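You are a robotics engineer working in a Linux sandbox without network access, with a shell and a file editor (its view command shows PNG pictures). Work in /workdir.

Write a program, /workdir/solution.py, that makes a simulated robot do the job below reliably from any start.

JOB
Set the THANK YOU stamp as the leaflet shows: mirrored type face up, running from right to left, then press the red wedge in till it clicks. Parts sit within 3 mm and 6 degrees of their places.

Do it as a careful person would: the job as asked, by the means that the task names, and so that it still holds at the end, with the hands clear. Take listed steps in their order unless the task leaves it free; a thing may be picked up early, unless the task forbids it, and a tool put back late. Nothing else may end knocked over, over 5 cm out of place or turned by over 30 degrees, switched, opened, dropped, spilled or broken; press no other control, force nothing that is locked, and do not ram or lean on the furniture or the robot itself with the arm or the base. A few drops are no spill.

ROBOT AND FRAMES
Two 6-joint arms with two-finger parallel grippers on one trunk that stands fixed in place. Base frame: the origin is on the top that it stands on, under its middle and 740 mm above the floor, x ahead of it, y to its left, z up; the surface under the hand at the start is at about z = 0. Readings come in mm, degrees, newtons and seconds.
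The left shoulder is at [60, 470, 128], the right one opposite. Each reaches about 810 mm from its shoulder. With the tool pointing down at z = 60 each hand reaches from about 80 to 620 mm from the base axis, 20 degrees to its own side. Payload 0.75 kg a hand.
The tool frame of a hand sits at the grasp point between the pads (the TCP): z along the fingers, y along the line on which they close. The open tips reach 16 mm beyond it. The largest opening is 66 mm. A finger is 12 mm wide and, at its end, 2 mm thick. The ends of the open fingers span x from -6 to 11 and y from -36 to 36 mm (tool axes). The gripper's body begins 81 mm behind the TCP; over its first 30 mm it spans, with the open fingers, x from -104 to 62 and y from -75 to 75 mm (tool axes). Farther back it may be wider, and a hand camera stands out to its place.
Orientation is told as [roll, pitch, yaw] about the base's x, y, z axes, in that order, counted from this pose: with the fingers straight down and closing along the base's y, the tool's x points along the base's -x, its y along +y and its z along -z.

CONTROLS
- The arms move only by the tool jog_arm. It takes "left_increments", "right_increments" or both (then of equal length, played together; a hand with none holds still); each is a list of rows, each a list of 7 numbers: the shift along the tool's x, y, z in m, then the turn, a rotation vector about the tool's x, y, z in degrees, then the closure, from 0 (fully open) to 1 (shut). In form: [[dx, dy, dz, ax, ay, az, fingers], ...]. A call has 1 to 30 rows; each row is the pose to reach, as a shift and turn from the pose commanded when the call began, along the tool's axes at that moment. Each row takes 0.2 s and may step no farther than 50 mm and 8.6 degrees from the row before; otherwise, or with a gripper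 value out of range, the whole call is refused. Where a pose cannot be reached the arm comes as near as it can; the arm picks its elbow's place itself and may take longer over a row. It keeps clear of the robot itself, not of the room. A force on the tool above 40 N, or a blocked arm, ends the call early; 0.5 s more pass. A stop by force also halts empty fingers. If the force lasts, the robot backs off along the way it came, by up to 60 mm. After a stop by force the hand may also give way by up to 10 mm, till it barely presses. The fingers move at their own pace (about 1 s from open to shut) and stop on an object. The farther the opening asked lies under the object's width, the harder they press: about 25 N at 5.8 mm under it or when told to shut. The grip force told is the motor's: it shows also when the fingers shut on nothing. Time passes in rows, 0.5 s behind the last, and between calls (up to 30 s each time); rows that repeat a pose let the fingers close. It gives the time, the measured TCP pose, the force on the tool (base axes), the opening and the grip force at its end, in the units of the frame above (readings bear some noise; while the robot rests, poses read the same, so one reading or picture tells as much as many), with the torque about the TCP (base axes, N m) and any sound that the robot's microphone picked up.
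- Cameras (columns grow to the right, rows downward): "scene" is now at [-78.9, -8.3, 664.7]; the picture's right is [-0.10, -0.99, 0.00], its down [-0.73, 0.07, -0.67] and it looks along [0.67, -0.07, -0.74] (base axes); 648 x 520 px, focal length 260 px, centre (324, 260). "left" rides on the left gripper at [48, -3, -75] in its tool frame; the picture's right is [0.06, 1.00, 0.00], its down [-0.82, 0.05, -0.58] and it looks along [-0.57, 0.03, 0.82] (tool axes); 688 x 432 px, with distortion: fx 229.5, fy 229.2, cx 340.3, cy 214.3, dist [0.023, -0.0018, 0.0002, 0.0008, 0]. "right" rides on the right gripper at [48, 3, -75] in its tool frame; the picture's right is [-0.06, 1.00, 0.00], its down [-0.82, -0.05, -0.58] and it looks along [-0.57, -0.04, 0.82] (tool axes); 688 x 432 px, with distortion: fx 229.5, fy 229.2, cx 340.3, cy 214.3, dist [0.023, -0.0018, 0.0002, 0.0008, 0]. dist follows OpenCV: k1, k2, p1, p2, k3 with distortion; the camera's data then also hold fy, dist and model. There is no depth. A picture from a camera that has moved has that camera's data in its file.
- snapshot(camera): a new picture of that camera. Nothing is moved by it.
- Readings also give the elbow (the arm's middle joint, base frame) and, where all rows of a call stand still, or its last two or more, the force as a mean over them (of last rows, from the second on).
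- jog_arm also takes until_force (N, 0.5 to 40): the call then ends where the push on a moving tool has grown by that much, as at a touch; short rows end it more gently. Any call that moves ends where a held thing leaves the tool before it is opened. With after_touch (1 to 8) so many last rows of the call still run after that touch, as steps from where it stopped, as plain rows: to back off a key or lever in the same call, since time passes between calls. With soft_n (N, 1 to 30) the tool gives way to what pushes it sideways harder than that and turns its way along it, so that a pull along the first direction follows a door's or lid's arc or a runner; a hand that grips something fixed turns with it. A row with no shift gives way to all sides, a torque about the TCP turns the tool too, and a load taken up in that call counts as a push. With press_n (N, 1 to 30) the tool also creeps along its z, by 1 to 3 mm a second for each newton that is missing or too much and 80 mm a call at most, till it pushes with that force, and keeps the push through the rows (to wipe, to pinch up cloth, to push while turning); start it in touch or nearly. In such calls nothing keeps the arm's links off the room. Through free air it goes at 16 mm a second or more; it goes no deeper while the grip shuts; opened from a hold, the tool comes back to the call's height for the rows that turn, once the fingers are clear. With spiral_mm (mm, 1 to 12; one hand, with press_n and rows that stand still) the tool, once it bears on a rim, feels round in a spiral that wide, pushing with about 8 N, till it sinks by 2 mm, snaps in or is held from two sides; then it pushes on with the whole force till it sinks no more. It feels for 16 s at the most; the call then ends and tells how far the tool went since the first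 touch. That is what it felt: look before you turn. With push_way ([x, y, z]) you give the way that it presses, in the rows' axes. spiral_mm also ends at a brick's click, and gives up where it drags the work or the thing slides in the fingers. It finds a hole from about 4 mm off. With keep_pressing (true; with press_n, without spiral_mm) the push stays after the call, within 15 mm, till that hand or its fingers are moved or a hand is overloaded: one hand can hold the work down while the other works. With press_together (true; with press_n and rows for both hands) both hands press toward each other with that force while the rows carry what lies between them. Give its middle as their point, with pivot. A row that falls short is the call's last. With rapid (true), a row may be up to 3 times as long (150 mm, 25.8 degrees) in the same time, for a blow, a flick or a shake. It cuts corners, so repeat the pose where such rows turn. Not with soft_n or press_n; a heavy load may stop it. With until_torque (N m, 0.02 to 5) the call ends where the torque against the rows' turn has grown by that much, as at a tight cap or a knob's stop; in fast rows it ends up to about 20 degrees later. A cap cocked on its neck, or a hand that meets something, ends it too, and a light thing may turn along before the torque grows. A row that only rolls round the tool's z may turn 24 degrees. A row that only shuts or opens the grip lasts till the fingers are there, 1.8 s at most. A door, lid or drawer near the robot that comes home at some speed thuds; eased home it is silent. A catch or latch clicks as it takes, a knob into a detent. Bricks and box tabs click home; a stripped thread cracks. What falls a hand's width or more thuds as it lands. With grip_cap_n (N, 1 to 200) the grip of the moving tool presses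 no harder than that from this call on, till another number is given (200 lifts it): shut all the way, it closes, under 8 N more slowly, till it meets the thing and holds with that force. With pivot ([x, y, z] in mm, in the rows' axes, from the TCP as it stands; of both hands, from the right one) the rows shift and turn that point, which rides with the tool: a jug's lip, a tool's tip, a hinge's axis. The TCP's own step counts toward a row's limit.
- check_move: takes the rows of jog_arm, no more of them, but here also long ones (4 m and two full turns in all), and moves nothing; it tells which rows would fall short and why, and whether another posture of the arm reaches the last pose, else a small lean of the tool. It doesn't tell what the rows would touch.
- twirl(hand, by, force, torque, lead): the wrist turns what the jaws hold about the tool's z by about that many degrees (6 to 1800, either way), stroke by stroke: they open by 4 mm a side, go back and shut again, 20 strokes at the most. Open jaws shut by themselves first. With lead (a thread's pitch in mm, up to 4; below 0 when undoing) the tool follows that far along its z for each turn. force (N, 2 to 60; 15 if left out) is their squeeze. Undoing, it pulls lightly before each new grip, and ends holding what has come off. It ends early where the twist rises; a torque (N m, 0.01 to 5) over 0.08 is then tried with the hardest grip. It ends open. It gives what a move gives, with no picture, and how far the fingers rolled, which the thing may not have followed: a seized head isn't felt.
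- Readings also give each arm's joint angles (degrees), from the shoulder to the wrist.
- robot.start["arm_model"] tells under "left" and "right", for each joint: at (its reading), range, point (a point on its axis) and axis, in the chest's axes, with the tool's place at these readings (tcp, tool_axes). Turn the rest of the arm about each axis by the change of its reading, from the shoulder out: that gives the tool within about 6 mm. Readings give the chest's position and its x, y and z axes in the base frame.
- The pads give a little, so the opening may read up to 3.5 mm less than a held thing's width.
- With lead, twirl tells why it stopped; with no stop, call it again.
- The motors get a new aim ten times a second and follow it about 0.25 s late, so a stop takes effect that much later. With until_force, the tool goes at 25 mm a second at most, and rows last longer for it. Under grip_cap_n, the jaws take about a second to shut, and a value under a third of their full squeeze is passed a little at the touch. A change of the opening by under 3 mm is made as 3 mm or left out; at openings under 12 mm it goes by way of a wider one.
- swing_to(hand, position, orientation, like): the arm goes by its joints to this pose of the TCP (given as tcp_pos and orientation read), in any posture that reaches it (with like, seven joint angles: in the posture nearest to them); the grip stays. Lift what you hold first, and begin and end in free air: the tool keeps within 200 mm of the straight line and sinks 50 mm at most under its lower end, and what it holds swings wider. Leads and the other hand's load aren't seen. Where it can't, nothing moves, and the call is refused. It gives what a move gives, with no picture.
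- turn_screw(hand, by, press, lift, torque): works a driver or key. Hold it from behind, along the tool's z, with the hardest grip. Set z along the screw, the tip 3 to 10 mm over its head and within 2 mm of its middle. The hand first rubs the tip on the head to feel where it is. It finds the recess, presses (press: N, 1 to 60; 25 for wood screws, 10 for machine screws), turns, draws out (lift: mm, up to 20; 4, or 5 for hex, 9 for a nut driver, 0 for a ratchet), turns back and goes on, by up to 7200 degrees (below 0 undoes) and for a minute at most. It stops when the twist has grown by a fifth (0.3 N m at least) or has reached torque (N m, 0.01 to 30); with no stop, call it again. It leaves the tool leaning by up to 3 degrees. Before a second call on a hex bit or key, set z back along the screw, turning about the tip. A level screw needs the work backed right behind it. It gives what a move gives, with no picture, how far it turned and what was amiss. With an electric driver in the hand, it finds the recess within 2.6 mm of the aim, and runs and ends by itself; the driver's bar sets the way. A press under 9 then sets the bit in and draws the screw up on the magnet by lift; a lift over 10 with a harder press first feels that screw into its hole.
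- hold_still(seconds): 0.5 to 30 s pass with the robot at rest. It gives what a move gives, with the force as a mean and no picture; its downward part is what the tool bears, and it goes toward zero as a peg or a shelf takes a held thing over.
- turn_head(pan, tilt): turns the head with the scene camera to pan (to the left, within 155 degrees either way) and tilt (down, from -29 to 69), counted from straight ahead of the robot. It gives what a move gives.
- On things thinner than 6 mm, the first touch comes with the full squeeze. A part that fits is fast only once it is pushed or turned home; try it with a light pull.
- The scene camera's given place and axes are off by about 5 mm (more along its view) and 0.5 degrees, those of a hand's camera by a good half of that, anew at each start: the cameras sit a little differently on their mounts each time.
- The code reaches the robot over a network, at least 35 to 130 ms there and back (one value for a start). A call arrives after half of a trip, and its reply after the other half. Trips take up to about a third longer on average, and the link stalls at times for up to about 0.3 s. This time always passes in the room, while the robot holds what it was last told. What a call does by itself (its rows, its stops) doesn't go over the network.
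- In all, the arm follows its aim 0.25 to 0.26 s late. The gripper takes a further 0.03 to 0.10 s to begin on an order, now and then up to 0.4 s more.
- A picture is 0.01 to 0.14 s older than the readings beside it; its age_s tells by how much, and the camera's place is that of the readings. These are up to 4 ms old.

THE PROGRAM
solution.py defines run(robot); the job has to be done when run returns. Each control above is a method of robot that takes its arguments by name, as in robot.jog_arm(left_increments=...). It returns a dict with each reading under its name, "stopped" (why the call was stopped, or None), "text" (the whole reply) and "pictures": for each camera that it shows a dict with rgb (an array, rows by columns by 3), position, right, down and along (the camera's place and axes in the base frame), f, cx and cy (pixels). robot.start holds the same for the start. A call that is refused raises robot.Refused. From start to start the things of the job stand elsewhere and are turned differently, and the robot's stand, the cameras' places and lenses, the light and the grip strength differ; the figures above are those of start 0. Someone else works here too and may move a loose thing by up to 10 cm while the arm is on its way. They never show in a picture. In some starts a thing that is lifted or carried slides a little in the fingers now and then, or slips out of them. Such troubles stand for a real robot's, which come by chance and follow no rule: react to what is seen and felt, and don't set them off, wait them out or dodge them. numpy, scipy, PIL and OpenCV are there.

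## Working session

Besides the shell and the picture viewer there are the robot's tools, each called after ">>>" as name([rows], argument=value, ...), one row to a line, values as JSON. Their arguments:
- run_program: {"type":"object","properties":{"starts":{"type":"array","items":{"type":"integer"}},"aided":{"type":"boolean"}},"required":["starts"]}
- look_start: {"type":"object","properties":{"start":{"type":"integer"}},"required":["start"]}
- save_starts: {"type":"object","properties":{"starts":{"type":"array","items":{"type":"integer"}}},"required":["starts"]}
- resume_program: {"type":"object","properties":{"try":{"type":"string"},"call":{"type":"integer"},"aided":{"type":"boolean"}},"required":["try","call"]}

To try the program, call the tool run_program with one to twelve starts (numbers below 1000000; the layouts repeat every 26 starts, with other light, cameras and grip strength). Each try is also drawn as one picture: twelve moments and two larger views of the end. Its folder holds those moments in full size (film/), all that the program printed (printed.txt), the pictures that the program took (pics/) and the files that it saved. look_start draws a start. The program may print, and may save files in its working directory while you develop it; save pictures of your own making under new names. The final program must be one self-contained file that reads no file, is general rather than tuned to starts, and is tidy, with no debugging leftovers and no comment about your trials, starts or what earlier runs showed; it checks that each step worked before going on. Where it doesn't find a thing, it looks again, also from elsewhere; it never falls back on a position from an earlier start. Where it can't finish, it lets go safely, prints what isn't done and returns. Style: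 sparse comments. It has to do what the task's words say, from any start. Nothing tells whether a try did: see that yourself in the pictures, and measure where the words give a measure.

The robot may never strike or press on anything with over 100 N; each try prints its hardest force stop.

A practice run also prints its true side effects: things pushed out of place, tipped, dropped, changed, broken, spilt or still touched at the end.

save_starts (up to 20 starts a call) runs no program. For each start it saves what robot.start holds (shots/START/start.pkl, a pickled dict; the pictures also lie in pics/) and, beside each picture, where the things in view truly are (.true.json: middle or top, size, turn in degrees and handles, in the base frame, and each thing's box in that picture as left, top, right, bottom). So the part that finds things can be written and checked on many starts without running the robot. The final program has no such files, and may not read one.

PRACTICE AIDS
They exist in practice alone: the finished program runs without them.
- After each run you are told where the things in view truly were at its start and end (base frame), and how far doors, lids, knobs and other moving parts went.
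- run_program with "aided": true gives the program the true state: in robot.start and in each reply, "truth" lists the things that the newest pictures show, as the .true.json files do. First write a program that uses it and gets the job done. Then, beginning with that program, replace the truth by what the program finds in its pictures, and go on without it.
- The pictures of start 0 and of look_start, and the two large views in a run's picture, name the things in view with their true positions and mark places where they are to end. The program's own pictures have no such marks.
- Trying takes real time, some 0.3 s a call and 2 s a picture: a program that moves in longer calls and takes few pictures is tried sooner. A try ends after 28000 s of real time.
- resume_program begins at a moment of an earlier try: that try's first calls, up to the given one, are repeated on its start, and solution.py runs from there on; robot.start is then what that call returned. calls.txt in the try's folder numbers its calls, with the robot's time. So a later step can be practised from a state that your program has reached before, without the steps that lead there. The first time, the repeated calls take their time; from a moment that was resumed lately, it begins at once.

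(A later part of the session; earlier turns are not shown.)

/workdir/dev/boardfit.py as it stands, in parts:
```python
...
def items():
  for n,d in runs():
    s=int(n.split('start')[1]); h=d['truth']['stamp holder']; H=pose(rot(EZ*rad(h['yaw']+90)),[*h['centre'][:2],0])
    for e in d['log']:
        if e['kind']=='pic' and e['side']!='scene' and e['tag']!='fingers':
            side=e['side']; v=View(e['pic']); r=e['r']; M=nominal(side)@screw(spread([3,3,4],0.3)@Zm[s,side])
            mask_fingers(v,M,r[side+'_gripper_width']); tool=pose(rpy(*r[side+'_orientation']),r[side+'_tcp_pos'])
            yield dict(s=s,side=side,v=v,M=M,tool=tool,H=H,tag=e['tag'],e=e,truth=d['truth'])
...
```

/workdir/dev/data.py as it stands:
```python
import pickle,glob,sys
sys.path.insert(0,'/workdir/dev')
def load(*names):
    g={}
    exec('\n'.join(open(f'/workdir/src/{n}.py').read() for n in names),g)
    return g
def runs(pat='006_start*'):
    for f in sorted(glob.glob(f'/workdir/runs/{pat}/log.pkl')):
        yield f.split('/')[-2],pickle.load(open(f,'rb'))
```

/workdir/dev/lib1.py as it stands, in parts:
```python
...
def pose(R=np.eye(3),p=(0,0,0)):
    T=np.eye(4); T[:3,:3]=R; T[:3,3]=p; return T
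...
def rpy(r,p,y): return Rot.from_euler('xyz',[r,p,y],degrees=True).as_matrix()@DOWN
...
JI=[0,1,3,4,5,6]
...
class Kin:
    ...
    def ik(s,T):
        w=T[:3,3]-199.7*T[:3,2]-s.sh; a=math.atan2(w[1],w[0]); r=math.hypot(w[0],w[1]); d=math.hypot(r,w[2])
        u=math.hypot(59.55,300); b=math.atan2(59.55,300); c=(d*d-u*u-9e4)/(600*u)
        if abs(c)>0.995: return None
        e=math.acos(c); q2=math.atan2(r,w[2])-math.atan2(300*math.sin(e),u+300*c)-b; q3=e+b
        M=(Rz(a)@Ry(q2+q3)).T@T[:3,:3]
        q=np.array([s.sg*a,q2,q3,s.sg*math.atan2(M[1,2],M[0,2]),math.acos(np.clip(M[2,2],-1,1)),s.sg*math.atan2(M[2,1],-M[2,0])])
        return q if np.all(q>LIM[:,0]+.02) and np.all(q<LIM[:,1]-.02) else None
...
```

```bash
cd /workdir/dev && python -c "import matplotlib; print(matplotlib.__version__)"; cat > fr1.py <<'E'
from data import *
from lib1 import *
np.set_printoptions(precision=2,suppress=True,linewidth=220,formatter={'float':lambda x:'%6.2f'%x})
for n,d in runs('007_start2'):
    for side in ('left',):
        k=Kin(side); prev=None
        for e in d['log']:
            if e['side']!=side: continue
            r=e['r']; T=pose(rpy(*r[side+'_orientation']),r[side+'_tcp_pos']); q=np.degrees(k.ik(T)); qc=np.degrees(k.ik(e['cmd']))
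            if prev is not None: print(e['kind'][:4],len(e['path']),'dc',qc-prev[1],'dq',q-prev[0],'e',q-qc,'dp',T[:3,3]-e['cmd'][:3,3], q[:3].round() if len(e['path'])>7 else '')
            prev=q,qc
E
python fr1.py
```

```text
swin 0 dc [  5.52   1.17   3.11   0.00  -4.28   0.52] dq [  6.03   1.13   3.03  -0.28  -3.36   0.87] e [ -0.40  -0.03  -0.06   0.31   0.27  -0.27] dp [ -0.60   0.60   0.40] 
move 6 dc [  2.58  11.49  19.07   0.00 -30.56 -12.42] dq [  2.98  11.45  19.25  -0.56 -30.72 -11.63] e [  0.00  -0.06   0.12  -0.25   0.11   0.51] dp [ -0.50   1.20  -0.30] 
move 3 dc [ -0.48  -0.97   0.64   1.05  -0.12  -1.63] dq [ -0.18  -0.20   0.51   1.07  -0.03  -1.85] e [  0.31   0.70  -0.01  -0.24   0.21   0.30] dp [ -1.10   0.13  -2.63] 
hold 0 dc [  0.00   0.00   0.00   0.00   0.00   0.00] dq [ -0.03  -0.02   0.06  -0.00  -0.04  -0.03] e [  0.27   0.68   0.05  -0.24   0.17   0.27] dp [ -1.20   0.33  -2.83] 
move 2 dc [  0.19  -0.12   0.51  -0.40  -0.85  -0.11] dq [  0.05   0.02   0.26  -0.18  -0.51  -0.18] e [  0.14   0.81  -0.21  -0.01   0.51   0.21] dp [ -1.13   0.09  -2.15] 
move 2 dc [ -0.74   0.07   0.09   0.48  -0.25  -0.84] dq [ -0.24  -0.32   0.41   0.04  -0.80  -0.37] e [  0.63   0.42   0.11  -0.44  -0.03   0.67] dp [ -1.20  -0.51  -2.16] 
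move 2 dc [  2.37   4.21  -0.20   0.77  -3.45   2.51] dq [  1.81   3.87  -0.01   0.90  -3.05   1.92] e [  0.07   0.09   0.30  -0.31   0.37   0.08] dp [ -2.38   2.23  -1.72] 
move 1 dc [  0.82   0.05  -0.30   0.16   0.09   0.66] dq [  0.70   0.12  -0.02   0.37  -0.18   0.51] e [ -0.05   0.16   0.58  -0.10   0.11  -0.07] dp [ -3.16   2.60  -3.31] 
move 5 dc [  1.23  -3.58   3.25  -2.71  -1.08   0.15] dq [  1.00  -3.06   2.61  -2.44  -0.98   0.24] e [ -0.28   0.68  -0.06   0.17   0.21   0.02] dp [ -0.45   0.99  -2.35] 
move 2 dc [  1.74   1.85  -1.49   1.70   0.96   5.79] dq [  1.93   1.31  -0.71   1.30   0.61   5.66] e [ -0.09   0.15   0.72  -0.23  -0.14  -0.11] dp [ -2.71   3.20  -3.86] 
move 3 dc [ -0.73   0.85  -0.52   0.65   0.72  -0.56] dq [ -0.26   0.37  -0.11   0.66   0.36  -0.19] e [  0.38  -0.33   1.13  -0.22  -0.50   0.26] dp [ -4.54   2.24  -3.83] 
move 3 dc [ -0.07   0.48  -0.49  -0.41   0.05   0.23] dq [ -0.15   0.80  -0.73  -0.37   0.32   0.44] e [  0.30  -0.02   0.89  -0.18  -0.23   0.47] dp [ -4.22   2.17  -3.94] 
move 1 dc [ -0.85  -1.37   0.92   0.38  -0.14  -1.79] dq [ -0.82  -0.48  -0.00   0.35   0.04  -1.69] e [  0.34   0.87  -0.03  -0.21  -0.05   0.56] dp [ -0.69  -0.34  -3.25] 
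hold 0 dc [  0.00   0.00   0.00   0.00   0.00   0.00] dq [ -0.16  -0.21   0.16   0.11   0.06  -0.31] e [  0.18   0.66   0.13  -0.10   0.01   0.25] dp [ -1.39   0.46  -3.15] 
move 3 dc [ -1.04   1.15   0.35  -2.28   0.39  -3.74] dq [ -0.97   0.49   0.23  -2.10   0.33  -3.82] e [  0.26  -0.00   0.01   0.08  -0.05   0.18] dp [ -0.56  -1.08  -0.04] 
move 2 dc [ -0.52   4.12  -3.24  -2.22  -4.17   1.50] dq [ -0.82   4.11  -2.50  -2.17  -3.69   1.39] e [ -0.05  -0.01   0.76   0.14   0.43   0.06] dp [ -5.36   3.23  -3.40] 
move 4 dc [ -2.89   0.57  -1.91   6.37   3.01  -5.77] dq [ -2.69   0.56  -1.84   6.24   2.36  -5.90] e [  0.15  -0.02   0.83   0.01  -0.23  -0.07] dp [ -4.10   1.60  -3.62] 
move 3 dc [  0.34   1.29  -2.13  -3.09   3.74   3.29] dq [  0.20   1.42  -2.30  -3.11   4.03   3.66] e [  0.01   0.11   0.66  -0.01   0.06   0.29] dp [ -3.79   2.18  -3.32] 
move 3 dc [ -1.14  -0.52  -0.27   0.90   1.14  -1.40] dq [ -0.87  -0.03  -0.10   0.69   0.78  -1.36] e [  0.28   0.60   0.83  -0.22  -0.29   0.33] dp [ -4.18   1.76  -6.20] 
move 3 dc [ -0.27   0.03  -0.53  -0.16   0.66  -0.36] dq [ -0.40  -0.06  -0.34  -0.03   0.40  -0.28] e [  0.15   0.50   1.03  -0.10  -0.55   0.41] dp [ -4.23   1.95  -6.72] 
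move 4 dc [ -0.30  -4.25   3.18  -1.33  -4.31  -0.03] dq [ -0.41  -3.89   2.05  -1.05  -3.33  -0.48] e [  0.04   0.86  -0.10   0.19   0.43  -0.04] dp [ -1.60   0.03  -3.26] 
move 3 dc [  0.67   0.41  -0.18  -0.56   0.05   2.49] dq [  0.63  -0.05   0.10  -0.80  -0.26   2.62] e [ -0.00   0.40   0.17  -0.06   0.12   0.09] dp [ -1.40   0.99  -2.54] 
move 4 dc [  0.48  -0.88  -0.01   0.36  -0.33   2.44] dq [  0.17  -0.22  -0.05   0.48  -0.05   1.84] e [ -0.31   1.05   0.13   0.06   0.41  -0.51] dp [ -1.90   2.41  -5.23] 
hold 0 dc [  0.00   0.00   0.00   0.00   0.00   0.00] dq [  0.15  -0.25  -0.05   0.05  -0.10   0.13] e [ -0.16   0.81   0.08   0.11   0.31  -0.39] dp [ -1.60   1.31  -3.93] 
move 3 dc [  0.45   0.58  -0.13  -0.42   0.02   1.01] dq [  0.53  -0.05   0.05  -0.47  -0.24   1.46] e [ -0.09   0.18   0.26   0.06   0.06   0.06] dp [ -1.50   1.08  -2.02] 
move 5 dc [ -0.32  -1.25  -3.37   1.73   6.66  -5.55] dq [ -0.07  -0.53  -2.89   1.65   6.58  -5.49] e [  0.16   0.90   0.74  -0.02  -0.03   0.12] dp [ -4.02   1.57  -7.33] 
move 2 dc [  1.57  -1.74   1.21  -0.14  -0.80   0.58] dq [  1.26  -1.66   0.35  -0.10  -0.34   0.39] e [ -0.15   0.98  -0.12   0.02   0.43  -0.06] dp [ -0.59   1.02  -3.55] 
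move 4 dc [ -3.97   3.09  -1.64   0.87   1.02  -3.77] dq [ -3.55   2.17  -0.71   0.78   0.40  -3.35] e [  0.27   0.06   0.81  -0.08  -0.19   0.36] dp [ -3.90   1.00  -4.07] 
move 2 dc [  0.16  -0.12   0.19  -0.49  -0.06   0.39] dq [ -0.03   0.15  -0.06  -0.58  -0.02   0.20] e [  0.08   0.33   0.56  -0.16  -0.15   0.17] dp [ -2.34   1.40  -4.03] 
move 2 dc [ -0.19  -0.00   0.42   0.17  -0.39  -0.02] dq [  0.00   0.00  -0.00  -0.00   0.00  -0.10] e [  0.27   0.33   0.13  -0.34   0.25   0.09] dp [ -1.60   0.73  -2.05] 
move 3 dc [  0.21   0.15  -0.13  -0.13   0.30   0.32] dq [ -0.01  -0.02   0.04  -0.00  -0.02  -0.01] e [  0.05   0.17   0.30  -0.21  -0.07  -0.24] dp [ -1.15   1.08  -2.15] 
move 9 dc [ 27.93  29.33 -30.15 -15.37  14.37 -27.24] dq [ 27.86  29.49 -29.63 -14.98  14.19 -26.67] e [ -0.02   0.33   0.81   0.19  -0.26   0.33] dp [ -2.60   2.80  -5.60] [ 55.00  14.00 101.00]
move 4 dc [  0.58  -1.13   3.68  -9.83  -4.72   7.75] dq [  0.32  -0.14   2.94  -9.70  -4.52   7.10] e [ -0.28   1.32   0.08   0.31  -0.05  -0.33] dp [ -0.30   1.78  -8.92] 
hold 0 dc [  0.00   0.00   0.00   0.00   0.00   0.00] dq [  0.00  -0.02   0.03  -0.00  -0.01   0.01] e [ -0.28   1.30   0.12   0.31  -0.06  -0.32] dp [ -0.40   1.88  -8.92] 
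move 2 dc [ -4.12   2.31  -0.80   9.71  -3.04  -7.37] dq [ -3.76   1.32  -0.22   9.13  -2.60  -7.01] e [  0.08   0.31   0.69  -0.28   0.38   0.04] dp [ -2.98   4.50  -4.20] 
move 2 dc [ -0.08   0.37  -0.60  -0.14   0.47  -0.37] dq [  0.04   0.05  -0.18   0.06  -0.22  -0.00] e [  0.20  -0.01   1.11  -0.08  -0.31   0.40] dp [ -4.04   3.34  -4.52] 
move 3 dc [  0.20  -0.52   0.59   0.02  -0.10   0.58] dq [  0.00   0.00   0.00   0.00   0.00   0.00] e [  0.00   0.51   0.52  -0.09  -0.21  -0.18] dp [ -1.50   2.30  -5.37] 
move 2 dc [  2.44  -2.30   1.01  -4.10  -3.80   3.26] dq [  2.38  -1.41   0.39  -3.48  -3.19   3.26] e [ -0.06   1.40  -0.10   0.53   0.40  -0.18] dp [ -2.20   1.13  -8.97] 
move 3 dc [ -0.02   0.36  -0.22   0.31  -0.03  -0.31] dq [  0.02  -0.08   0.12  -0.06  -0.34  -0.02] e [ -0.02   0.96   0.25   0.15   0.09   0.10] dp [ -1.78   1.86  -7.40] 
move 3 dc [ -1.45   3.60  -2.67   2.13   4.37  -5.55] dq [ -1.09   2.72  -1.91   1.77   4.07  -5.30] e [  0.34   0.07   1.01  -0.21  -0.21   0.36] dp [ -4.10   2.83  -4.50] 
move 1 dc [  0.15  -0.06   0.12  -0.24  -0.19   0.37] dq [ -0.02   0.06  -0.09   0.07   0.09  -0.05] e [  0.17   0.19   0.81   0.10   0.07  -0.06] dp [ -4.10   3.08  -4.50] 
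move 1 dc [  0.26   0.44  -0.70  -0.33   1.02  -0.15] dq [  0.02   0.49  -0.73  -0.22   0.84   0.09] e [ -0.07   0.24   0.78   0.22  -0.11   0.18] dp [ -2.90   3.36  -4.92] 
move 3 dc [ -0.00   0.04  -0.05   0.02   0.05  -0.04] dq [ -0.01   0.03  -0.09   0.00   0.05  -0.02] e [ -0.07   0.23   0.74   0.20  -0.11   0.20] dp [ -2.70   3.20  -4.66] 
hold 0 dc [  0.00   0.00   0.00   0.00   0.00   0.00] dq [  0.03   0.04  -0.17  -0.06   0.06   0.01] e [ -0.04   0.27   0.56   0.14  -0.05   0.20] dp [ -2.20   2.60  -4.16] 
move 1 dc [  0.11  -0.36  -1.83  -0.33   3.87  -0.64] dq [ -0.01  -0.01  -1.45  -0.36   3.44  -0.46] e [ -0.16   0.63   0.95   0.11  -0.48   0.38] dp [ -2.12   3.73  -8.28] 
move 2 dc [ -0.10   0.22  -0.28   0.15   0.19  -0.30] dq [  0.12   0.09  -0.23  -0.03   0.37  -0.21] e [  0.06   0.49   1.00  -0.07  -0.30   0.47] dp [ -3.00   3.71  -7.29] 
move 3 dc [ -0.39   0.40  -0.77   0.90   0.82   0.45] dq [ -0.29   0.25  -1.04   1.06   0.88  -0.12] e [  0.16   0.35   0.73   0.09  -0.24  -0.10] dp [ -3.10   1.79  -5.40] 
move 2 dc [  0.77   0.93  -1.13   0.25   0.56   0.83] dq [  0.38   0.84  -0.97   0.11   0.48   0.77] e [ -0.22   0.26   0.89  -0.05  -0.32  -0.16] dp [ -1.21   4.26  -5.41] 
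move 3 dc [  0.41   0.50  -0.86   0.02   0.63   0.95] dq [  0.37   0.64  -0.97   0.13   0.82   0.70] e [ -0.26   0.40   0.78   0.05  -0.13  -0.40] dp [ -1.31   4.36  -5.76] 
move 3 dc [ -1.57   1.80  -1.82   1.61   2.62   3.97] dq [ -1.14   1.70  -1.68   1.30   2.40   4.07] e [  0.17   0.29   0.91  -0.25  -0.35  -0.30] dp [ -2.50   2.80  -5.52] 
move 4 dc [ -0.74  -3.50   2.56   0.76  -2.87 -10.78] dq [ -0.69  -2.26   1.80   0.83  -2.44  -9.92] e [  0.22   1.54   0.15  -0.19   0.09   0.56] dp [ -1.80   1.00 -10.34] 
move 3 dc [  0.08  -0.33  -0.09  -0.10   0.37  -0.47] dq [ -0.06  -0.13  -0.08   0.07   0.20  -0.78] e [  0.07   1.73   0.16  -0.01  -0.08   0.25] dp [ -1.36   1.00 -11.92] 
move 1 dc [  1.49  -1.44   2.50  -0.85  -1.27   2.30] dq [  1.21  -1.58   2.33  -0.56  -0.99   1.78] e [ -0.21   1.59  -0.01   0.28   0.20  -0.27] dp [ -0.80   1.75 -10.05] 
hold 0 dc [  0.00   0.00   0.00   0.00   0.00   0.00] dq [  0.06  -0.47   0.49  -0.09  -0.27   0.17] e [ -0.15   1.12   0.47   0.19  -0.07  -0.11] dp [ -1.70   2.75  -9.15] 
move 3 dc [  0.15   0.14  -0.13   0.26   0.01   0.13] dq [  0.18  -0.02  -0.04   0.01   0.05   0.25] e [ -0.11   0.97   0.56  -0.06  -0.03   0.01] dp [ -1.43   3.44  -8.30] 
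move 3 dc [  0.77  -0.35   0.63  -0.37  -0.61   0.59] dq [  0.57  -0.09   0.09   0.01  -0.30   0.24] e [ -0.31   1.23   0.01   0.31   0.28  -0.34] dp [ -0.49   2.36  -7.84] 
move 1 dc [  0.33  -0.11   0.20   0.05   0.39   0.47] dq [  0.41   0.02   0.10  -0.13   0.02   0.64] e [ -0.23   1.36  -0.08   0.13  -0.09  -0.17] dp [  0.61   0.88  -8.44] 
move 1 dc [ -0.09   0.19   0.18   0.76  -0.54   0.12] dq [  0.04  -0.04   0.33   0.60  -0.25   0.08] e [ -0.11   1.13   0.07  -0.03   0.20  -0.21] dp [ -0.45   2.03  -7.18] 
move 4 dc [ -0.16   1.22  -0.60  -0.01  -0.45   0.26] dq [  0.02   0.40   0.09   0.04  -0.57   0.30] e [  0.07   0.31   0.76   0.02   0.08  -0.16] dp [ -3.11   3.49  -4.90] 
move 8 dc [  4.18  -3.14   6.89   0.72  -4.46   5.42] dq [  3.85  -2.05   6.02   0.82  -4.23   5.25] e [ -0.26   1.40  -0.11   0.12   0.30  -0.34] dp [  0.00   2.35  -7.80] [ 58.00  14.00 106.00]
move 3 dc [ -0.39   0.52  -0.76   0.23   0.46  -0.48] dq [ -0.00  -0.06   0.07   0.01  -0.13   0.09] e [  0.12   0.82   0.71  -0.10  -0.29   0.23] dp [ -2.46   3.04  -7.80] 
move 7 dc [  4.93   3.42  -9.82  24.11 -24.29   6.85] dq [  4.67   2.84  -9.77  23.87 -23.34   6.74] e [ -0.13   0.24   0.77  -0.34   0.67   0.12] dp [ -1.40   6.50  -7.30] 
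move 3 dc [ -1.03   2.06  -3.08   0.85   1.25   0.98] dq [ -0.78   2.04  -2.95   1.04   0.63   0.83] e [  0.12   0.22   0.90  -0.15   0.04  -0.03] dp [ -2.93   4.16  -7.30] 
hold 0 dc [  0.00   0.00   0.00   0.00   0.00   0.00] dq [ -0.00   0.05  -0.12  -0.01   0.07   0.01] e [  0.11   0.27   0.79  -0.16   0.11  -0.02] dp [ -2.73   3.86  -7.10] 
move 3 dc [ -0.21  -3.22   4.32   0.46  -0.48  -3.83] dq [ -0.05  -1.88   3.54   0.26  -0.33  -3.40] e [  0.27   1.61   0.01  -0.35   0.26   0.41] dp [ -2.25   1.13 -13.77] 
move 2 dc [  0.41   0.29   0.09  -0.64  -0.54   1.45] dq [  0.01  -0.02   0.17  -0.32  -0.49   1.13] e [ -0.13   1.31   0.09  -0.03   0.31   0.09] dp [ -0.15   2.43 -11.60] 
move 1 dc [ -1.17  -2.14   3.41  -0.55  -1.69   3.11] dq [ -0.79  -1.76   3.16  -0.75  -1.59   3.22] e [  0.25   1.69  -0.17  -0.23   0.41   0.19] dp [ -2.21   0.74 -13.18] 
move 3 dc [ -1.67   0.95  -0.29   2.45  -0.66  -4.16] dq [ -1.72  -0.16   0.24   2.23  -0.81  -3.89] e [  0.19   0.58   0.36  -0.45   0.26   0.46] dp [ -2.27   2.69  -7.32] 
move 1 dc [  0.80   1.75  -3.92  -4.53   4.01   0.27] dq [  0.39   1.27  -3.09  -3.85   3.31  -0.12] e [ -0.22   0.11   1.19   0.23  -0.44   0.08] dp [ -1.23   4.85  -7.24] 
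move 5 dc [  0.39   0.51   0.55   3.13  -2.18  -2.48] dq [  0.52   0.70  -0.19   2.39  -1.15  -2.10] e [ -0.09   0.29   0.46  -0.51   0.58   0.45] dp [ -0.70   4.95  -5.83] 
move 2 dc [ -1.37   3.00  -4.24   0.22   5.35   1.13] dq [ -1.22   2.91  -3.62   0.70   4.56   0.25] e [  0.06   0.20   1.08  -0.03  -0.21  -0.42] dp [ -2.99   4.33  -7.55] 
move 1 dc [ -0.11   0.25   0.01   0.10  -0.51   0.07] dq [ -0.08   0.51  -0.48   0.05  -0.02   0.18] e [  0.09   0.47   0.59  -0.07   0.28  -0.32] dp [ -2.94   3.52  -7.41] 
move 3 dc [ -0.21  -0.15   0.18   0.30   0.10  -0.45] dq [ -0.11   0.06  -0.11  -0.01   0.05   0.00] e [  0.19   0.67   0.30  -0.38   0.23   0.13] dp [ -2.20   2.35  -7.66] 
hold 0 dc [  0.00   0.00   0.00   0.00   0.00   0.00] dq [ -0.05  -0.01   0.01   0.08  -0.07  -0.10] e [  0.15   0.66   0.31  -0.30   0.16   0.03] dp [ -1.90   2.25  -7.56] 
move 2 dc [  0.02  -0.25   0.46   0.22  -0.22  -0.03] dq [  0.00   0.01   0.01   0.00  -0.02  -0.00] e [  0.13   0.92  -0.14  -0.52   0.37   0.06] dp [ -0.54   1.32  -7.40] 
move 3 dc [  0.83  -5.71   4.67  -4.02  -4.59   6.85] dq [  0.47  -4.89   4.75  -3.12  -4.70   6.29] e [ -0.23   1.74  -0.06   0.38   0.26  -0.51] dp [  0.10   1.42 -14.08] 
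move 3 dc [ -0.56  -0.25  -0.18   2.33   1.56  -3.63] dq [ -0.04  -0.24  -0.01   1.59   1.30  -2.60] e [  0.29   1.75   0.11  -0.36  -0.00   0.52] dp [ -1.98   0.60 -15.09] 
move 3 dc [  0.02   0.70  -1.04   2.04  -0.25  -6.82] dq [ -0.05  -0.07  -0.27   1.93  -0.04  -6.87] e [  0.21   0.98   0.88  -0.47   0.21   0.47] dp [ -3.53   4.73 -13.76] 
move 1 dc [  0.99   2.44  -7.40  -5.76   9.64   9.12] dq [  0.44   1.78  -7.24  -4.72   8.91   8.25] e [ -0.34   0.32   1.04   0.57  -0.52  -0.40] dp [ -0.50   3.27  -8.10] 
move 3 dc [  0.67   0.46  -0.77  -1.32   0.09   1.77] dq [  0.83   0.56  -0.95  -1.83   0.60   1.93] e [ -0.19   0.42   0.86   0.06  -0.01  -0.25] dp [ -0.80   4.20  -8.40] 
move 3 dc [ -2.41  -2.87   5.88   7.90  -7.62 -14.73] dq [ -2.20  -1.57   4.99   7.66  -7.24 -14.17] e [  0.03   1.71  -0.03  -0.18   0.37   0.31] dp [ -0.70   1.30 -14.60] 
move 3 dc [ -0.32  -0.78   1.61   1.45  -2.21  -1.61] dq [ -0.34  -0.69   1.46   1.44  -1.97  -1.70] e [  0.00   1.80  -0.18  -0.18   0.61   0.23] dp [ -0.70   1.30 -14.70] 
move 3 dc [  5.27   1.34  -4.30 -16.01   8.97  16.54] dq [  5.18  -0.14  -3.15 -15.58   8.13  16.19] e [ -0.09   0.31   0.97   0.25  -0.23  -0.12] dp [ -1.81   3.60  -8.00] 
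hold 0 dc [  0.00   0.00   0.00   0.00   0.00   0.00] dq [ -0.00   0.17  -0.41  -0.04   0.11   0.03] e [ -0.10   0.49   0.56   0.20  -0.12  -0.09] dp [ -0.91   2.20  -7.10] 
move 4 dc [ -3.52   1.70  -0.04  10.94  -4.73  -7.91] dq [ -3.15   1.59  -0.24  10.24  -4.29  -7.25] e [  0.28   0.38   0.37  -0.49   0.32   0.56] dp [ -2.50   2.23  -5.89] 
move 3 dc [  0.31  -0.34   0.38  -0.04  -0.18   0.28] dq [  0.03  -0.03   0.09   0.04  -0.16   0.09] e [ -0.01   0.68   0.08  -0.41   0.34   0.37] dp [  0.07   2.07  -6.71] 
move 3 dc [  3.78   2.06  -5.23  -5.88   5.98   1.76] dq [  3.77   1.71  -4.59  -5.37   5.77   1.27] e [ -0.02   0.33   0.73   0.11   0.13  -0.12] dp [ -1.89   3.42  -7.10] 
move 2 dc [ -2.30   1.54  -0.83   6.35  -3.20   2.43] dq [ -1.96   1.55  -0.73   5.63  -2.99   2.74] e [  0.32   0.34   0.82  -0.62   0.34   0.19] dp [ -3.52   4.20  -8.48] 
move 1 dc [  0.74  -0.39  -0.10  -0.87   1.42   2.52] dq [  0.32   0.04  -0.12  -0.32   0.65   2.22] e [ -0.09   0.77   0.80  -0.08  -0.43  -0.10] dp [ -0.09   2.72 -11.16] 
move 2 dc [ -1.20 -10.33  22.82   7.60 -21.12 -11.86] dq [ -0.73  -9.52  21.94   7.05 -20.38 -11.32] e [  0.38   1.58  -0.08  -0.63   0.31   0.43] dp [ -2.64   0.80 -12.83] 
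move 3 dc [ -0.02   0.42  -0.40  -0.17   0.03   0.07] dq [ -0.09  -0.11   0.27   0.20  -0.34  -0.27] e [  0.31   1.04   0.59  -0.26  -0.06   0.09] dp [ -3.57   2.66 -11.93] 
move 14 dc [-38.61 -42.35   5.95 -18.15  59.96  44.60] dq [-38.25 -43.04   6.39 -17.93  59.85  44.97] e [  0.67   0.34   1.03  -0.04  -0.17   0.47] dp [ -2.10  -1.30  -6.40] [ 23.00 -32.00 115.00]Traceback (most recent call last):
  File "<string>", line 1, in <module>
    import matplotlib; print(matplotlib.__version__)
    ^^^^^^^^^^^^^^^^^
ModuleNotFoundError: No module named 'matplotlib'
```

```bash
cd /workdir/dev && cat > fr2.py <<'E'
from data import *
from lib1 import *
from scipy.optimize import least_squares
np.set_printoptions(precision=2,suppress=True,linewidth=220,formatter={'float':lambda x:'%6.2f'%x})
D={}
for n,d in runs('007_start*'):
    for side in ('left','right'):
        k=Kin(side); prev=None; L=[]; on=False
        for e in d['log']:
            if e['side']!=side: continue
            on|=e['kind']=='swing'
            if not on: continue
            r=e['r']; T=pose(rpy(*r[side+'_orientation']),r[side+'_tcp_pos']); q=np.degrees(k.ik(T)); qc=np.degrees(k.ik(e['cmd']))
            nh=sum(np.allclose(p,e['cmd']) for p in e['path'])-1
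            L.append(dict(kind=e['kind'],q=q,qc=qc,T=T,nh=nh,n=len(e['path']),k=k,path=[np.degrees(k.ik(p)) for p in e['path']],qj=np.array(r[side+'_joint angles'])[JI],F=np.r_[r[side+'_wrist_force'],r[side+'_wrist_torque']]))
        D[n,side]=L
if __name__=='__main__':
  H={}
  for key,L in D.items():
    for a,b in zip(L,L[1:]):
        if b['kind']=='hold': H.setdefault(a['nh'],[]).append(np.linalg.norm(a['T'][:3,3]-b['T'][:3,3]))
  for k in H: print(k,np.array(sorted(H[k])))
  for key,L in D.items():
    print(key)
    for j in range(6):
        out=[]
        for sg in (1,-1):
            R=[(b['q'][j]-b['qc'][j],np.hypot(*(b['T'][:2,3]-b['k'].sh[:2]))/500-1) for a,b in zip(L,L[1:]) if b['kind']=='move' and sg*(b['q'][j]-a['q'][j])>.4 and b['T'][2,3]<150]
            R=np.array(R); A=np.c_[np.ones(len(R)),R[:,1]]; c=np.linalg.lstsq(A,R[:,0],rcond=None)[0]
            out.append('%5.2f %+5.2f r (sd %.2f n %d)'%(*c,np.std(R[:,0]-A@c),len(R)))
        print('  q%d'%(j+1),*out)
E
python fr2.py
```

```text
2 [  0.10   0.14   0.14   0.17   0.24   0.30   0.30   0.33   0.36   0.44   0.47   0.81   0.93   0.95   1.32   1.52   1.56   1.63   1.63   1.73   1.76   2.16   2.16   2.90   3.71   3.72   3.89]
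0 [  0.14   0.14   0.17   0.30   0.32   0.36   0.41   0.41   0.47   0.51   0.52   0.65   0.77   0.90   1.07   1.19   1.22   1.24   1.57   1.62   1.70   2.44   2.44   5.04]
1 [  0.35   0.37   0.42   0.46   0.46   0.49   0.55   0.59   0.62   0.81   0.86   1.10   1.64   1.69   1.74   1.81   1.83   1.89   2.15   3.97   4.23]
('007_start11', 'left')
  q1 -0.13 -0.11 r (sd 0.13 n 21)  0.12 -0.25 r (sd 0.10 n 21)
  q2  0.22 +0.28 r (sd 0.14 n 25)  1.85 +1.58 r (sd 0.19 n 15)
  q3 -0.07 +0.07 r (sd 0.21 n 16)  0.93 +0.11 r (sd 0.17 n 29)
  q4 -0.25 -0.24 r (sd 0.20 n 26)  0.26 +0.16 r (sd 0.17 n 20)
  q5 -0.04 +0.25 r (sd 0.20 n 25)  0.25 -0.08 r (sd 0.25 n 28)
  q6 -0.21 -0.17 r (sd 0.20 n 30)  0.14 -0.35 r (sd 0.23 n 24)
('007_start11', 'right')
  q1 -0.14 +0.26 r (sd 0.12 n 19)  0.12 -0.20 r (sd 0.08 n 21)
  q2  0.26 +0.17 r (sd 0.11 n 17)  1.97 +1.80 r (sd 0.16 n 19)
  q3  0.04 +0.07 r (sd 0.27 n 29)  1.07 +0.53 r (sd 0.18 n 22)
  q4 -0.16 +0.06 r (sd 0.12 n 21)  0.22 -0.00 r (sd 0.16 n 26)
  q5 -0.25 -0.02 r (sd 0.18 n 24)  0.22 +0.03 r (sd 0.19 n 25)
  q6 -0.24 -0.18 r (sd 0.18 n 23)  0.17 -0.13 r (sd 0.18 n 26)
('007_start16', 'left')
  q1 -0.16 +0.09 r (sd 0.16 n 26)  0.12 -0.00 r (sd 0.11 n 21)
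  q2  0.31 +0.39 r (sd 0.14 n 27)  1.87 +1.67 r (sd 0.14 n 15)
  q3 -0.10 -0.27 r (sd 0.21 n 17)  0.96 +0.64 r (sd 0.17 n 28)
  q4 -0.34 -0.40 r (sd 0.16 n 26)  0.20 +0.10 r (sd 0.17 n 19)
  q5 -0.31 -0.37 r (sd 0.20 n 25)  0.42 +0.51 r (sd 0.22 n 24)
  q6 -0.24 -0.26 r (sd 0.21 n 31)  0.30 +0.34 r (sd 0.25 n 27)
('007_start16', 'right')
  q1 -0.10 -0.04 r (sd 0.08 n 20)  0.09 -0.07 r (sd 0.13 n 18)
  q2  0.33 +0.53 r (sd 0.17 n 19)  1.94 +1.83 r (sd 0.18 n 18)
  q3  0.04 -0.37 r (sd 0.30 n 29)  0.88 -0.00 r (sd 0.25 n 21)
  q4 -0.25 -0.35 r (sd 0.13 n 22)  0.13 -0.07 r (sd 0.17 n 23)
  q5 -0.20 +0.49 r (sd 0.20 n 22)  0.24 +0.32 r (sd 0.19 n 24)
  q6 -0.17 -0.12 r (sd 0.16 n 25)  0.25 +0.28 r (sd 0.18 n 26)
('007_start2', 'left')
  q1 -0.18 -0.17 r (sd 0.11 n 21)  0.20 +0.04 r (sd 0.12 n 20)
  q2  0.35 +0.54 r (sd 0.10 n 28)  1.84 +1.76 r (sd 0.10 n 15)
  q3 -0.07 -0.19 r (sd 0.09 n 15)  0.91 +0.23 r (sd 0.13 n 25)
  q4 -0.35 -0.46 r (sd 0.18 n 28)  0.27 +0.43 r (sd 0.20 n 20)
  q5 -0.21 +0.02 r (sd 0.19 n 24)  0.38 +0.27 r (sd 0.17 n 25)
  q6 -0.16 -0.25 r (sd 0.23 n 28)  0.43 +0.34 r (sd 0.16 n 24)
('007_start2', 'right')
  q1 -0.12 +0.23 r (sd 0.08 n 20)  0.13 -0.00 r (sd 0.10 n 16)
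  q2  0.30 +0.34 r (sd 0.13 n 18)  1.98 +1.95 r (sd 0.18 n 18)
  q3 -0.03 -0.31 r (sd 0.28 n 28)  0.91 +0.33 r (sd 0.22 n 21)
  q4 -0.10 -0.18 r (sd 0.15 n 21)  0.17 -0.10 r (sd 0.16 n 20)
  q5 -0.22 -0.12 r (sd 0.22 n 24)  0.35 +0.12 r (sd 0.15 n 25)
  q6 -0.23 -0.18 r (sd 0.18 n 24)  0.19 +0.27 r (sd 0.14 n 23)
('007_start7', 'left')
  q1 -0.10 +0.02 r (sd 0.16 n 19)  0.07 -0.10 r (sd 0.17 n 17)
  q2  0.22 +0.28 r (sd 0.15 n 15)  1.80 +1.12 r (sd 0.25 n 15)
  q3  0.17 +0.50 r (sd 0.32 n 22)  1.07 +0.42 r (sd 0.35 n 23)
  q4 -0.26 -0.33 r (sd 0.13 n 20)  0.08 -0.02 r (sd 0.20 n 25)
  q5 -0.17 +0.20 r (sd 0.26 n 24)  0.21 -0.18 r (sd 0.27 n 32)
  q6 -0.14 -0.00 r (sd 0.24 n 30)  0.19 +0.20 r (sd 0.17 n 22)
('007_start7', 'right')
  q1 -0.13 -0.01 r (sd 0.13 n 17)  0.06 -0.48 r (sd 0.11 n 23)
  q2  0.35 +0.94 r (sd 0.21 n 21)  1.92 +1.73 r (sd 0.22 n 17)
  q3 -0.16 -0.37 r (sd 0.29 n 15)  0.84 -0.15 r (sd 0.15 n 26)
  q4 -0.18 +0.05 r (sd 0.16 n 23)  0.09 -0.06 r (sd 0.17 n 18)
  q5 -0.15 +0.11 r (sd 0.21 n 28)  0.45 +0.58 r (sd 0.22 n 18)
  q6 -0.13 -0.04 r (sd 0.18 n 23)  0.18 -0.17 r (sd 0.26 n 28)
```

```bash
cd /workdir/dev && cat > fr3.py <<'E'
from fr2 import *
out={0:[],1:[],2:[]}
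for key,L in D.items():
    i=0
    for a,b in zip(L,L[1:]):
        if b['kind']=='hold':
            r=np.hypot(*(b['T'][:2,3]-b['k'].sh[:2]))/500-1
            mid=np.array([0,1.1+r,.45,0,.05,0])
            out[i%3].append((a['q']-a['qc']-mid,b['q']-a['q'],b['T'][:3,3]-a['T'][:3,3],a['nh'],b['qj']-a['qj'])); i+=1
for k,v in out.items():
    print('hold',[1,5,25][k])
    for e,dq,dp,nh,dj in v[:16]: print(nh,'e',e,'dq',dq,'dp',dp)
    E=np.array([x[0] for x in v]); Q=np.array([x[1] for x in v]); print('slope',(E*Q).sum(0)/(E*E).sum(0),'rms',np.sqrt((Q**2).mean(0)))
E
python fr3.py; sed -n 1,40p ../runs/007_start2/calls.txt
```

```text
hold 1
2 e [  0.48   0.00  -0.50  -0.37   0.43   0.44] dq [  0.00  -0.03   0.06   0.00  -0.04   0.00] dp [ -0.20   0.10  -0.20]
2 e [ -0.23   0.33  -0.55   0.35   0.13  -0.32] dq [  0.04  -0.00   0.07  -0.05   0.03   0.06] dp [ -0.30   0.30  -0.20]
0 e [  0.02  -0.92   0.63  -0.06  -0.08  -0.29] dq [ -0.02   0.00  -0.03   0.07  -0.06  -0.07] dp [  0.20  -0.30   0.20]
1 e [ -0.01  -0.46   0.45  -0.02  -0.34   0.21] dq [ -0.00   0.03  -0.08   0.00   0.05  -0.00] dp [  0.20   0.20   0.20]
0 e [  0.22   1.07  -0.80  -0.13   0.29   0.46] dq [  0.00  -0.07   0.13   0.00  -0.05   0.01] dp [ -0.20  -0.30   0.00]
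0 e [  0.15   0.72  -0.04   0.13  -0.44   0.20] dq [  0.00  -0.06   0.07   0.00  -0.01   0.00] dp [ -0.10  -0.20   0.20]
2 e [  0.22   0.19  -0.48  -0.15   0.27   0.18] dq [  0.00  -0.04   0.05   0.00  -0.01   0.00] dp [ -0.20   0.10  -0.10]
2 e [  0.04   0.59  -0.42   0.22   0.22  -0.06] dq [  0.00  -0.02   0.03  -0.00  -0.01   0.01] dp [ -0.10   0.10   0.00]
0 e [  0.15  -0.88   0.71  -0.24  -0.41  -0.36] dq [ -0.09   0.04  -0.08   0.10   0.09  -0.05] dp [  0.50   0.10   0.10]
1 e [ -0.07  -0.90   0.92   0.17  -0.50  -0.04] dq [ -0.02   0.01  -0.07  -0.00   0.07  -0.02] dp [  0.20   0.10   0.30]
0 e [ -0.02   1.07  -0.30  -0.01  -0.21   0.24] dq [  0.00  -0.09   0.10   0.00  -0.00   0.00] dp [ -0.20  -0.30   0.30]
0 e [  0.03   0.96  -0.28   0.08  -0.12   0.10] dq [ -0.00  -0.03   0.00  -0.00   0.03  -0.00] dp [  0.00  -0.10   0.30]
2 e [  0.31   0.16  -0.46  -0.24   0.16   0.30] dq [ -0.03  -0.02   0.06  -0.00  -0.04  -0.03] dp [ -0.10   0.20  -0.20]
2 e [ -0.28   0.49  -0.37   0.31  -0.10  -0.33] dq [  0.00  -0.02   0.03  -0.00  -0.01   0.01] dp [ -0.10   0.10   0.00]
0 e [  0.12  -0.86   0.45  -0.15  -0.01  -0.03] dq [ -0.00   0.05  -0.12  -0.01   0.07   0.01] dp [  0.20  -0.30   0.20]
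1 e [ -0.17  -0.50   0.44   0.23  -0.12   0.03] dq [ -0.03   0.06  -0.09  -0.00   0.03  -0.13] dp [  0.40   0.20   0.10]
slope [ -0.05  -0.05  -0.11  -0.10  -0.08  -0.02] rms [  0.03   0.05   0.07   0.04   0.04   0.05]
hold 5
0 e [  0.15   0.63  -0.58   0.00  -0.08   0.07] dq [  0.04  -0.12   0.08  -0.01   0.14   0.05] dp [ -0.80   0.40   0.10]
2 e [ -0.15  -0.41   0.06   0.34  -0.02   0.08] dq [ -0.02   0.11  -0.21   0.00   0.09  -0.05] dp [  0.60  -0.50   0.20]
2 e [  0.34  -0.57   0.05  -0.46  -0.14   0.31] dq [ -0.33  -0.03   0.06   0.42   0.12  -0.47] dp [  1.10   1.10   0.10]
1 e [ -0.11   0.62  -0.64  -0.26   0.30  -0.14] dq [  0.04  -0.09   0.12   0.00  -0.03   0.04] dp [ -0.50  -0.30  -0.10]
0 e [ -0.25   0.75  -0.10   0.12   0.01  -0.29] dq [  0.09  -0.11  -0.13  -0.05   0.08   0.13] dp [ -0.10   0.80   1.50]
1 e [ -0.04  -1.19   1.03  -0.07  -0.64  -0.12] dq [  0.03   0.19  -0.34  -0.02   0.26   0.16] dp [ -0.10   0.60  -0.10]
0 e [  0.28   0.42  -0.49  -0.24   0.12   0.43] dq [ -0.01  -0.12   0.12  -0.00  -0.01  -0.01] dp [ -0.50   0.40  -0.10]
2 e [ -0.36  -0.61   0.17   0.43  -0.13  -0.16] dq [  0.16   0.12  -0.16  -0.03   0.01   0.15] dp [ -0.20  -1.30  -0.10]
2 e [  0.37  -0.44  -0.02  -0.77  -0.03   0.51] dq [ -0.04   0.01  -0.00   0.08  -0.08  -0.10] dp [  0.30  -0.20   0.00]
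1 e [  0.12   0.33  -0.23  -0.20  -0.13  -0.04] dq [  0.05  -0.07   0.05   0.00   0.01   0.05] dp [ -0.40  -0.10   0.10]
0 e [ -0.23   0.89  -0.44   0.14  -0.03  -0.41] dq [  0.01  -0.17   0.03   0.07   0.06  -0.03] dp [ -0.30   0.00   1.20]
1 e [ -0.03  -1.14   0.95  -0.44  -0.56   0.19] dq [ -0.00   0.12  -0.30   0.01   0.20  -0.07] dp [  0.20   0.60   0.50]
0 e [  0.34   0.33  -0.48  -0.21  -0.10   0.56] dq [ -0.16  -0.21   0.16   0.11   0.06  -0.31] dp [ -0.70   0.80   0.10]
2 e [ -0.07  -0.61   0.29   0.20  -0.16   0.20] dq [  0.03   0.04  -0.17  -0.06   0.06   0.01] dp [  0.50  -0.60   0.50]
2 e [  0.19  -0.39  -0.15  -0.38   0.18   0.13] dq [ -0.05  -0.01   0.01   0.08  -0.07  -0.10] dp [  0.30  -0.10   0.10]
1 e [ -0.13   0.51  -0.49  -0.15   0.34  -0.30] dq [  0.05  -0.08   0.11   0.00  -0.03   0.05] dp [ -0.50  -0.20  -0.10]
slope [ -0.29  -0.17  -0.35  -0.25  -0.29  -0.26] rms [  0.09   0.14   0.20   0.13   0.11   0.13]
hold 25
2 e [ -0.08   0.51  -0.35  -0.04   0.24  -0.33] dq [  0.11  -0.35   0.02   0.04   0.03  -0.01] dp [ -0.30  -0.50   1.40]
0 e [ -0.25   0.98  -0.57   0.45   0.08  -0.41] dq [ -0.03  -0.72   0.60  -0.06  -0.39  -0.07] dp [ -0.60   1.40   1.90]
1 e [ -0.05  -0.76   0.30   0.04   0.12  -0.09] dq [  0.02   0.24  -0.45  -0.10   0.16   0.07] dp [  0.90  -1.40   0.50]
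2 e [  0.16   0.36   0.44  -0.34  -0.44   0.20] dq [  0.01  -0.23  -0.43   0.24   0.23  -0.05] dp [  0.50   1.80   3.20]
2 e [ -0.08  -0.30  -0.30   0.11   0.10  -0.07] dq [  0.04  -0.05   0.41   0.01  -0.23   0.01] dp [ -0.70  -0.60  -1.50]
2 e [  0.06   0.19  -0.04   0.04  -0.16  -0.12] dq [ -0.09  -0.27   0.24   0.12  -0.13  -0.05] dp [  0.40  -0.50   1.50]
2 e [ -0.09   0.56  -0.36   0.06   0.21   0.01] dq [  0.10  -0.26   0.05  -0.07  -0.10   0.04] dp [  0.10  -0.30   0.90]
0 e [ -0.32   0.81  -0.35   0.13  -0.17  -0.21] dq [  0.14  -0.57   0.31  -0.11  -0.17  -0.01] dp [ -0.80   0.10   2.30]
1 e [ -0.14  -0.69   0.58   0.20  -0.27  -0.15] dq [ -0.03   0.17  -0.33  -0.04   0.03   0.00] dp [  1.00  -1.20   0.50]
2 e [ -0.15   0.20   0.56  -0.17  -0.40  -0.27] dq [ -0.06  -0.34  -0.37   0.12   0.19   0.02] dp [  0.90   1.20   3.40]
2 e [ -0.34  -0.22  -0.53   0.13   0.14   0.04] dq [  0.11   0.14   0.02   0.03  -0.02   0.05] dp [ -0.90   0.40  -1.30]
2 e [  0.13   0.44  -0.47  -0.30   0.32   0.26] dq [ -0.02  -0.44   0.44   0.00  -0.24   0.07] dp [ -0.10  -0.80   2.00]
2 e [ -0.31   0.46  -0.32   0.06   0.36  -0.51] dq [  0.15  -0.25  -0.05   0.05  -0.10   0.13] dp [  0.30  -1.10   1.30]
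0 e [ -0.21   0.76  -0.46   0.28   0.15  -0.27] dq [  0.06  -0.47   0.49  -0.09  -0.27   0.17] dp [ -0.90   1.00   0.90]
1 e [ -0.09  -0.72   0.52   0.25  -0.28  -0.12] dq [ -0.00   0.17  -0.41  -0.04   0.11   0.03] dp [  0.90  -1.40   0.90]
2 e [  0.22   0.47   0.21  -0.10  -0.05   0.10] dq [ -0.06  -0.30  -0.44   0.02   0.23   0.06] dp [  1.30   1.10   3.50]
slope [ -0.23  -0.57  -0.73  -0.27  -0.42  -0.05] rms [  0.08   0.36   0.35   0.11   0.20   0.07]
1 2.6 s jog_arm
2 3.4 s swing_to
3 6.0 s jog_arm
4 6.9 s swing_to
5 8.6 s jog_arm
6 9.8 s jog_arm
7 11.3 s hold_still
8 12.3 s jog_arm
9 13.2 s jog_arm
10 14.2 s jog_arm
11 15.0 s jog_arm
12 16.5 s jog_arm
13 17.5 s jog_arm
14 18.6 s jog_arm
15 19.8 s jog_arm
16 20.5 s jog_arm
17 26.1 s hold_still
18 27.2 s jog_arm
19 28.2 s jog_arm
20 29.6 s jog_arm
21 30.7 s jog_arm
22 31.9 s jog_arm
23 33.0 s jog_arm
24 34.4 s jog_arm
25 35.5 s jog_arm
26 36.9 s jog_arm
27 62.4 s hold_still
28 63.6 s jog_arm
29 65.1 s jog_arm
30 66.1 s jog_arm
31 67.4 s jog_arm
32 68.4 s jog_arm
33 69.3 s jog_arm
34 70.5 s jog_arm
35 72.9 s jog_arm
36 74.2 s jog_arm
37 75.8 s hold_still
38 76.7 s jog_arm
39 77.7 s jog_arm
40 78.8 s jog_arm
```

```bash
cd /workdir/dev && cat > fr4.py <<'E'
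from fr2 import *
for j in range(6):
    R=[]
    for key,L in D.items():
        for a,b,c in zip(L,L[1:],L[2:]):
            if b['kind']!='move' or c['kind']!='move': continue
            d1=b['q'][j]-a['q'][j]; d2=c['qc'][j]-b['qc'][j]
            if abs(d1)>.3 and d1*d2>0:
                R.append((abs(d2),np.linalg.norm(c['T'][:3,3]-b['T'][:3,3]),np.sign(d1)*((c['q'][j]-c['qc'][j])-(b['q'][j]-b['qc'][j])),abs(d1)/(b['n']-b['nh']),abs(d2)/(c['n']-c['nh'])))
    R=np.array(R); s='q%d '%(j+1)
    for lo,hi in ((0,.2),(.2,.5),(.5,1),(1,2),(2,9)):
        m=(R[:,0]>=lo)&(R[:,0]<hi); s+=' | %.1f: %5.2f %4.2f (%d)'%(hi,R[m,2].mean(),R[m,2].std(),m.sum())
    m=R[:,0]<9; c=np.linalg.lstsq(np.c_[np.ones(m.sum()),np.minimum(R[m,3:],2)],R[m,2],rcond=None)[0]
    print(s,c)
# residual vs joint angle
for key in list(D)[:8:3]:
  L=D[key]
  for j in (0,2):
    R=sorted((b['q'][j],b['q'][j]-b['qc'][j]+np.sign(b['q'][j]-a['q'][j])*[.14,0,.5][j]) for a,b in zip(L,L[1:]) if b['kind']=='move' and abs(b['q'][j]-a['q'][j])>.3)
    print(key,j,' '.join('%.1f:%.2f'%r for r in R))
E
python fr4.py
```

```text
q1  | 0.2: -0.02 0.11 (38) | 0.5:  0.00 0.13 (39) | 1.0:  0.02 0.15 (33) | 2.0: -0.05 0.13 (21) | 9.0:  0.04 0.17 (14) [ -0.01  -0.01   0.03]
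q2  | 0.2:  0.07 0.16 (21) | 0.5:  0.05 0.17 (33) | 1.0: -0.02 0.19 (35) | 2.0: -0.01 0.15 (18) | 9.0: -0.03 0.16 (20) [ -0.00   0.05  -0.06]
q3  | 0.2:  0.07 0.17 (32) | 0.5:  0.02 0.23 (34) | 1.0:  0.01 0.25 (31) | 2.0:  0.03 0.20 (25) | 9.0: -0.05 0.35 (33) [  0.04   0.02  -0.07]
q4  | 0.2: -0.01 0.11 (33) | 0.5: -0.07 0.22 (34) | 1.0:  0.08 0.17 (31) | 2.0:  0.05 0.22 (20) | 9.0: -0.10 0.14 (15) [ -0.04   0.03  -0.00]
q5  | 0.2:  0.10 0.19 (59) | 0.5:  0.04 0.23 (18) | 1.0: -0.06 0.27 (37) | 2.0:  0.06 0.33 (23) | 9.0: -0.05 0.25 (32) [  0.06   0.02  -0.08]
q6  | 0.2:  0.09 0.19 (36) | 0.5: -0.06 0.22 (25) | 1.0: -0.03 0.24 (32) | 2.0:  0.12 0.25 (28) | 9.0: -0.08 0.27 (39) [  0.04   0.01  -0.06]
('007_start11', 'left') 0 22.6:0.06 27.5:0.34 28.2:-0.02 28.6:0.03 28.6:-0.05 29.0:0.19 29.2:0.06 29.6:0.02 29.8:0.21 29.9:0.21 30.6:0.26 30.8:-0.06 31.9:0.22 32.5:-0.03 32.8:0.29 33.2:0.16 33.7:-0.07 34.1:0.01 35.3:-0.20 51.7:-0.04 51.7:-0.00 52.4:-0.07 52.9:-0.11 53.0:0.19 53.2:-0.12 53.8:0.03 53.9:0.02 54.1:0.11 55.1:0.09 55.5:-0.09 58.1:-0.03 58.1:-0.07 58.5:0.07 59.1:-0.08 59.3:-0.00 59.7:-0.14 59.9:0.02 60.0:0.13 60.2:-0.04 60.6:0.12 60.9:-0.06 61.3:0.12 61.5:-0.09 61.9:-0.12 61.9:-0.16 62.7:-0.05 63.2:0.09 63.7:0.08
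('007_start11', 'left') 2 86.1:0.10 87.3:0.55 89.1:0.57 90.1:0.80 91.9:0.25 93.0:0.42 93.2:0.58 94.0:0.60 94.7:0.57 95.6:0.62 96.0:0.26 96.4:0.39 96.4:0.65 96.6:0.60 96.6:0.37 97.3:0.47 97.3:0.43 98.4:0.40 98.5:0.38 99.2:0.52 99.6:0.73 99.7:0.22 99.7:0.74 100.8:0.33 100.9:0.05 101.8:0.31 103.0:0.27 103.6:0.40 103.9:0.49 105.6:0.04 105.9:0.61 107.5:-0.19 114.5:1.23 130.6:0.49 131.0:0.45 131.4:0.35 131.9:0.30 132.3:0.45 133.6:0.32 134.3:0.30 135.6:0.17 136.0:0.10 136.5:0.45 137.0:0.41 138.2:0.27 138.8:0.43 139.5:0.58 139.9:0.50
('007_start16', 'right') 0 22.4:-0.08 46.5:-0.22 46.9:0.14 47.3:-0.29 48.1:0.02 48.8:0.23 49.6:0.01 49.8:0.03 50.5:-0.05 50.8:-0.10 51.2:0.11 51.5:0.26 51.9:0.16 55.6:0.13 56.0:-0.10 58.7:0.04 58.8:0.11 59.3:0.01 59.5:0.09 60.0:-0.02 60.1:-0.21 60.8:0.06 61.8:-0.16 61.9:0.04 62.5:0.06 62.8:-0.00 63.8:-0.11 64.7:-0.01 65.1:0.01 65.2:-0.17 65.4:0.04 65.4:-0.03 65.7:-0.03 66.0:0.03 66.2:-0.11 66.3:0.09 66.3:0.04 66.4:-0.01 67.4:-0.12 67.8:0.06 68.5:0.12
('007_start16', 'right') 2 51.4:-0.12 51.9:0.79 53.2:0.57 53.4:0.66 55.1:-0.13 60.0:0.29 61.2:0.30 61.9:0.67 62.3:0.40 63.2:0.71 66.3:0.36 66.6:0.22 66.6:0.26 67.8:0.59 68.1:0.48 68.1:0.45 68.2:0.80 68.2:0.62 69.5:0.90 69.8:0.65 70.0:0.27 71.3:0.71 71.6:0.45 72.1:0.60 73.0:0.47 73.2:0.50 73.2:0.65 73.7:0.21 75.0:0.13 75.8:0.35 76.0:0.45 76.8:0.32 77.0:0.33 78.4:0.57 78.9:-0.10 79.5:0.72 80.5:0.15 114.8:1.56 116.8:0.23 117.1:0.34 117.4:0.37 117.5:0.47 119.1:0.72 119.7:0.72 120.5:0.59 121.4:0.49 122.4:0.28 122.5:0.51 123.2:0.42 123.3:0.86 123.5:1.78 123.9:0.67 124.5:0.89 126.4:0.70
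('007_start7', 'left') 0 22.4:-0.08 42.5:-0.31 43.0:-0.02 43.3:0.24 43.6:-0.06 44.0:0.01 45.5:-0.33 46.3:-0.03 47.9:-0.09 48.1:0.30 48.6:-0.13 49.0:0.12 50.4:-0.29 51.5:0.26 59.2:0.04 59.9:0.12 60.1:0.02 60.6:0.03 60.7:0.19 61.3:0.14 61.8:0.11 62.0:-0.06 64.9:-0.03 66.3:-0.06 66.4:-0.34 66.9:0.20 67.1:0.03 68.0:0.12 68.4:-0.15 69.5:-0.31 69.6:0.12 70.2:-0.14 70.6:0.19 70.6:-0.06 71.3:-0.10 71.3:-0.03 71.9:0.05 72.3:-0.21 72.7:0.08
('007_start7', 'left') 2 55.7:0.27 60.4:0.79 61.6:0.50 63.5:0.33 63.6:0.88 63.9:1.24 64.2:1.45 64.3:0.81 64.7:0.43 64.8:1.16 65.3:0.41 65.3:1.36 65.4:0.01 65.8:1.13 66.0:0.44 66.9:0.25 67.2:0.83 67.4:0.47 67.6:0.71 67.6:0.61 68.2:0.26 68.3:1.15 68.6:0.30 69.0:0.43 69.2:0.81 70.2:0.88 70.5:0.79 70.6:0.67 71.3:0.60 71.6:0.54 73.6:0.70 74.0:0.24 74.5:0.41 75.2:1.16 75.4:-0.02 75.8:0.02 76.0:0.10 77.1:0.32 77.5:0.27 114.3:1.05 121.1:0.88 121.8:0.76 123.6:0.64 123.8:0.52 124.7:0.94 125.4:0.13 125.9:0.74 126.4:0.35 127.1:0.50
```

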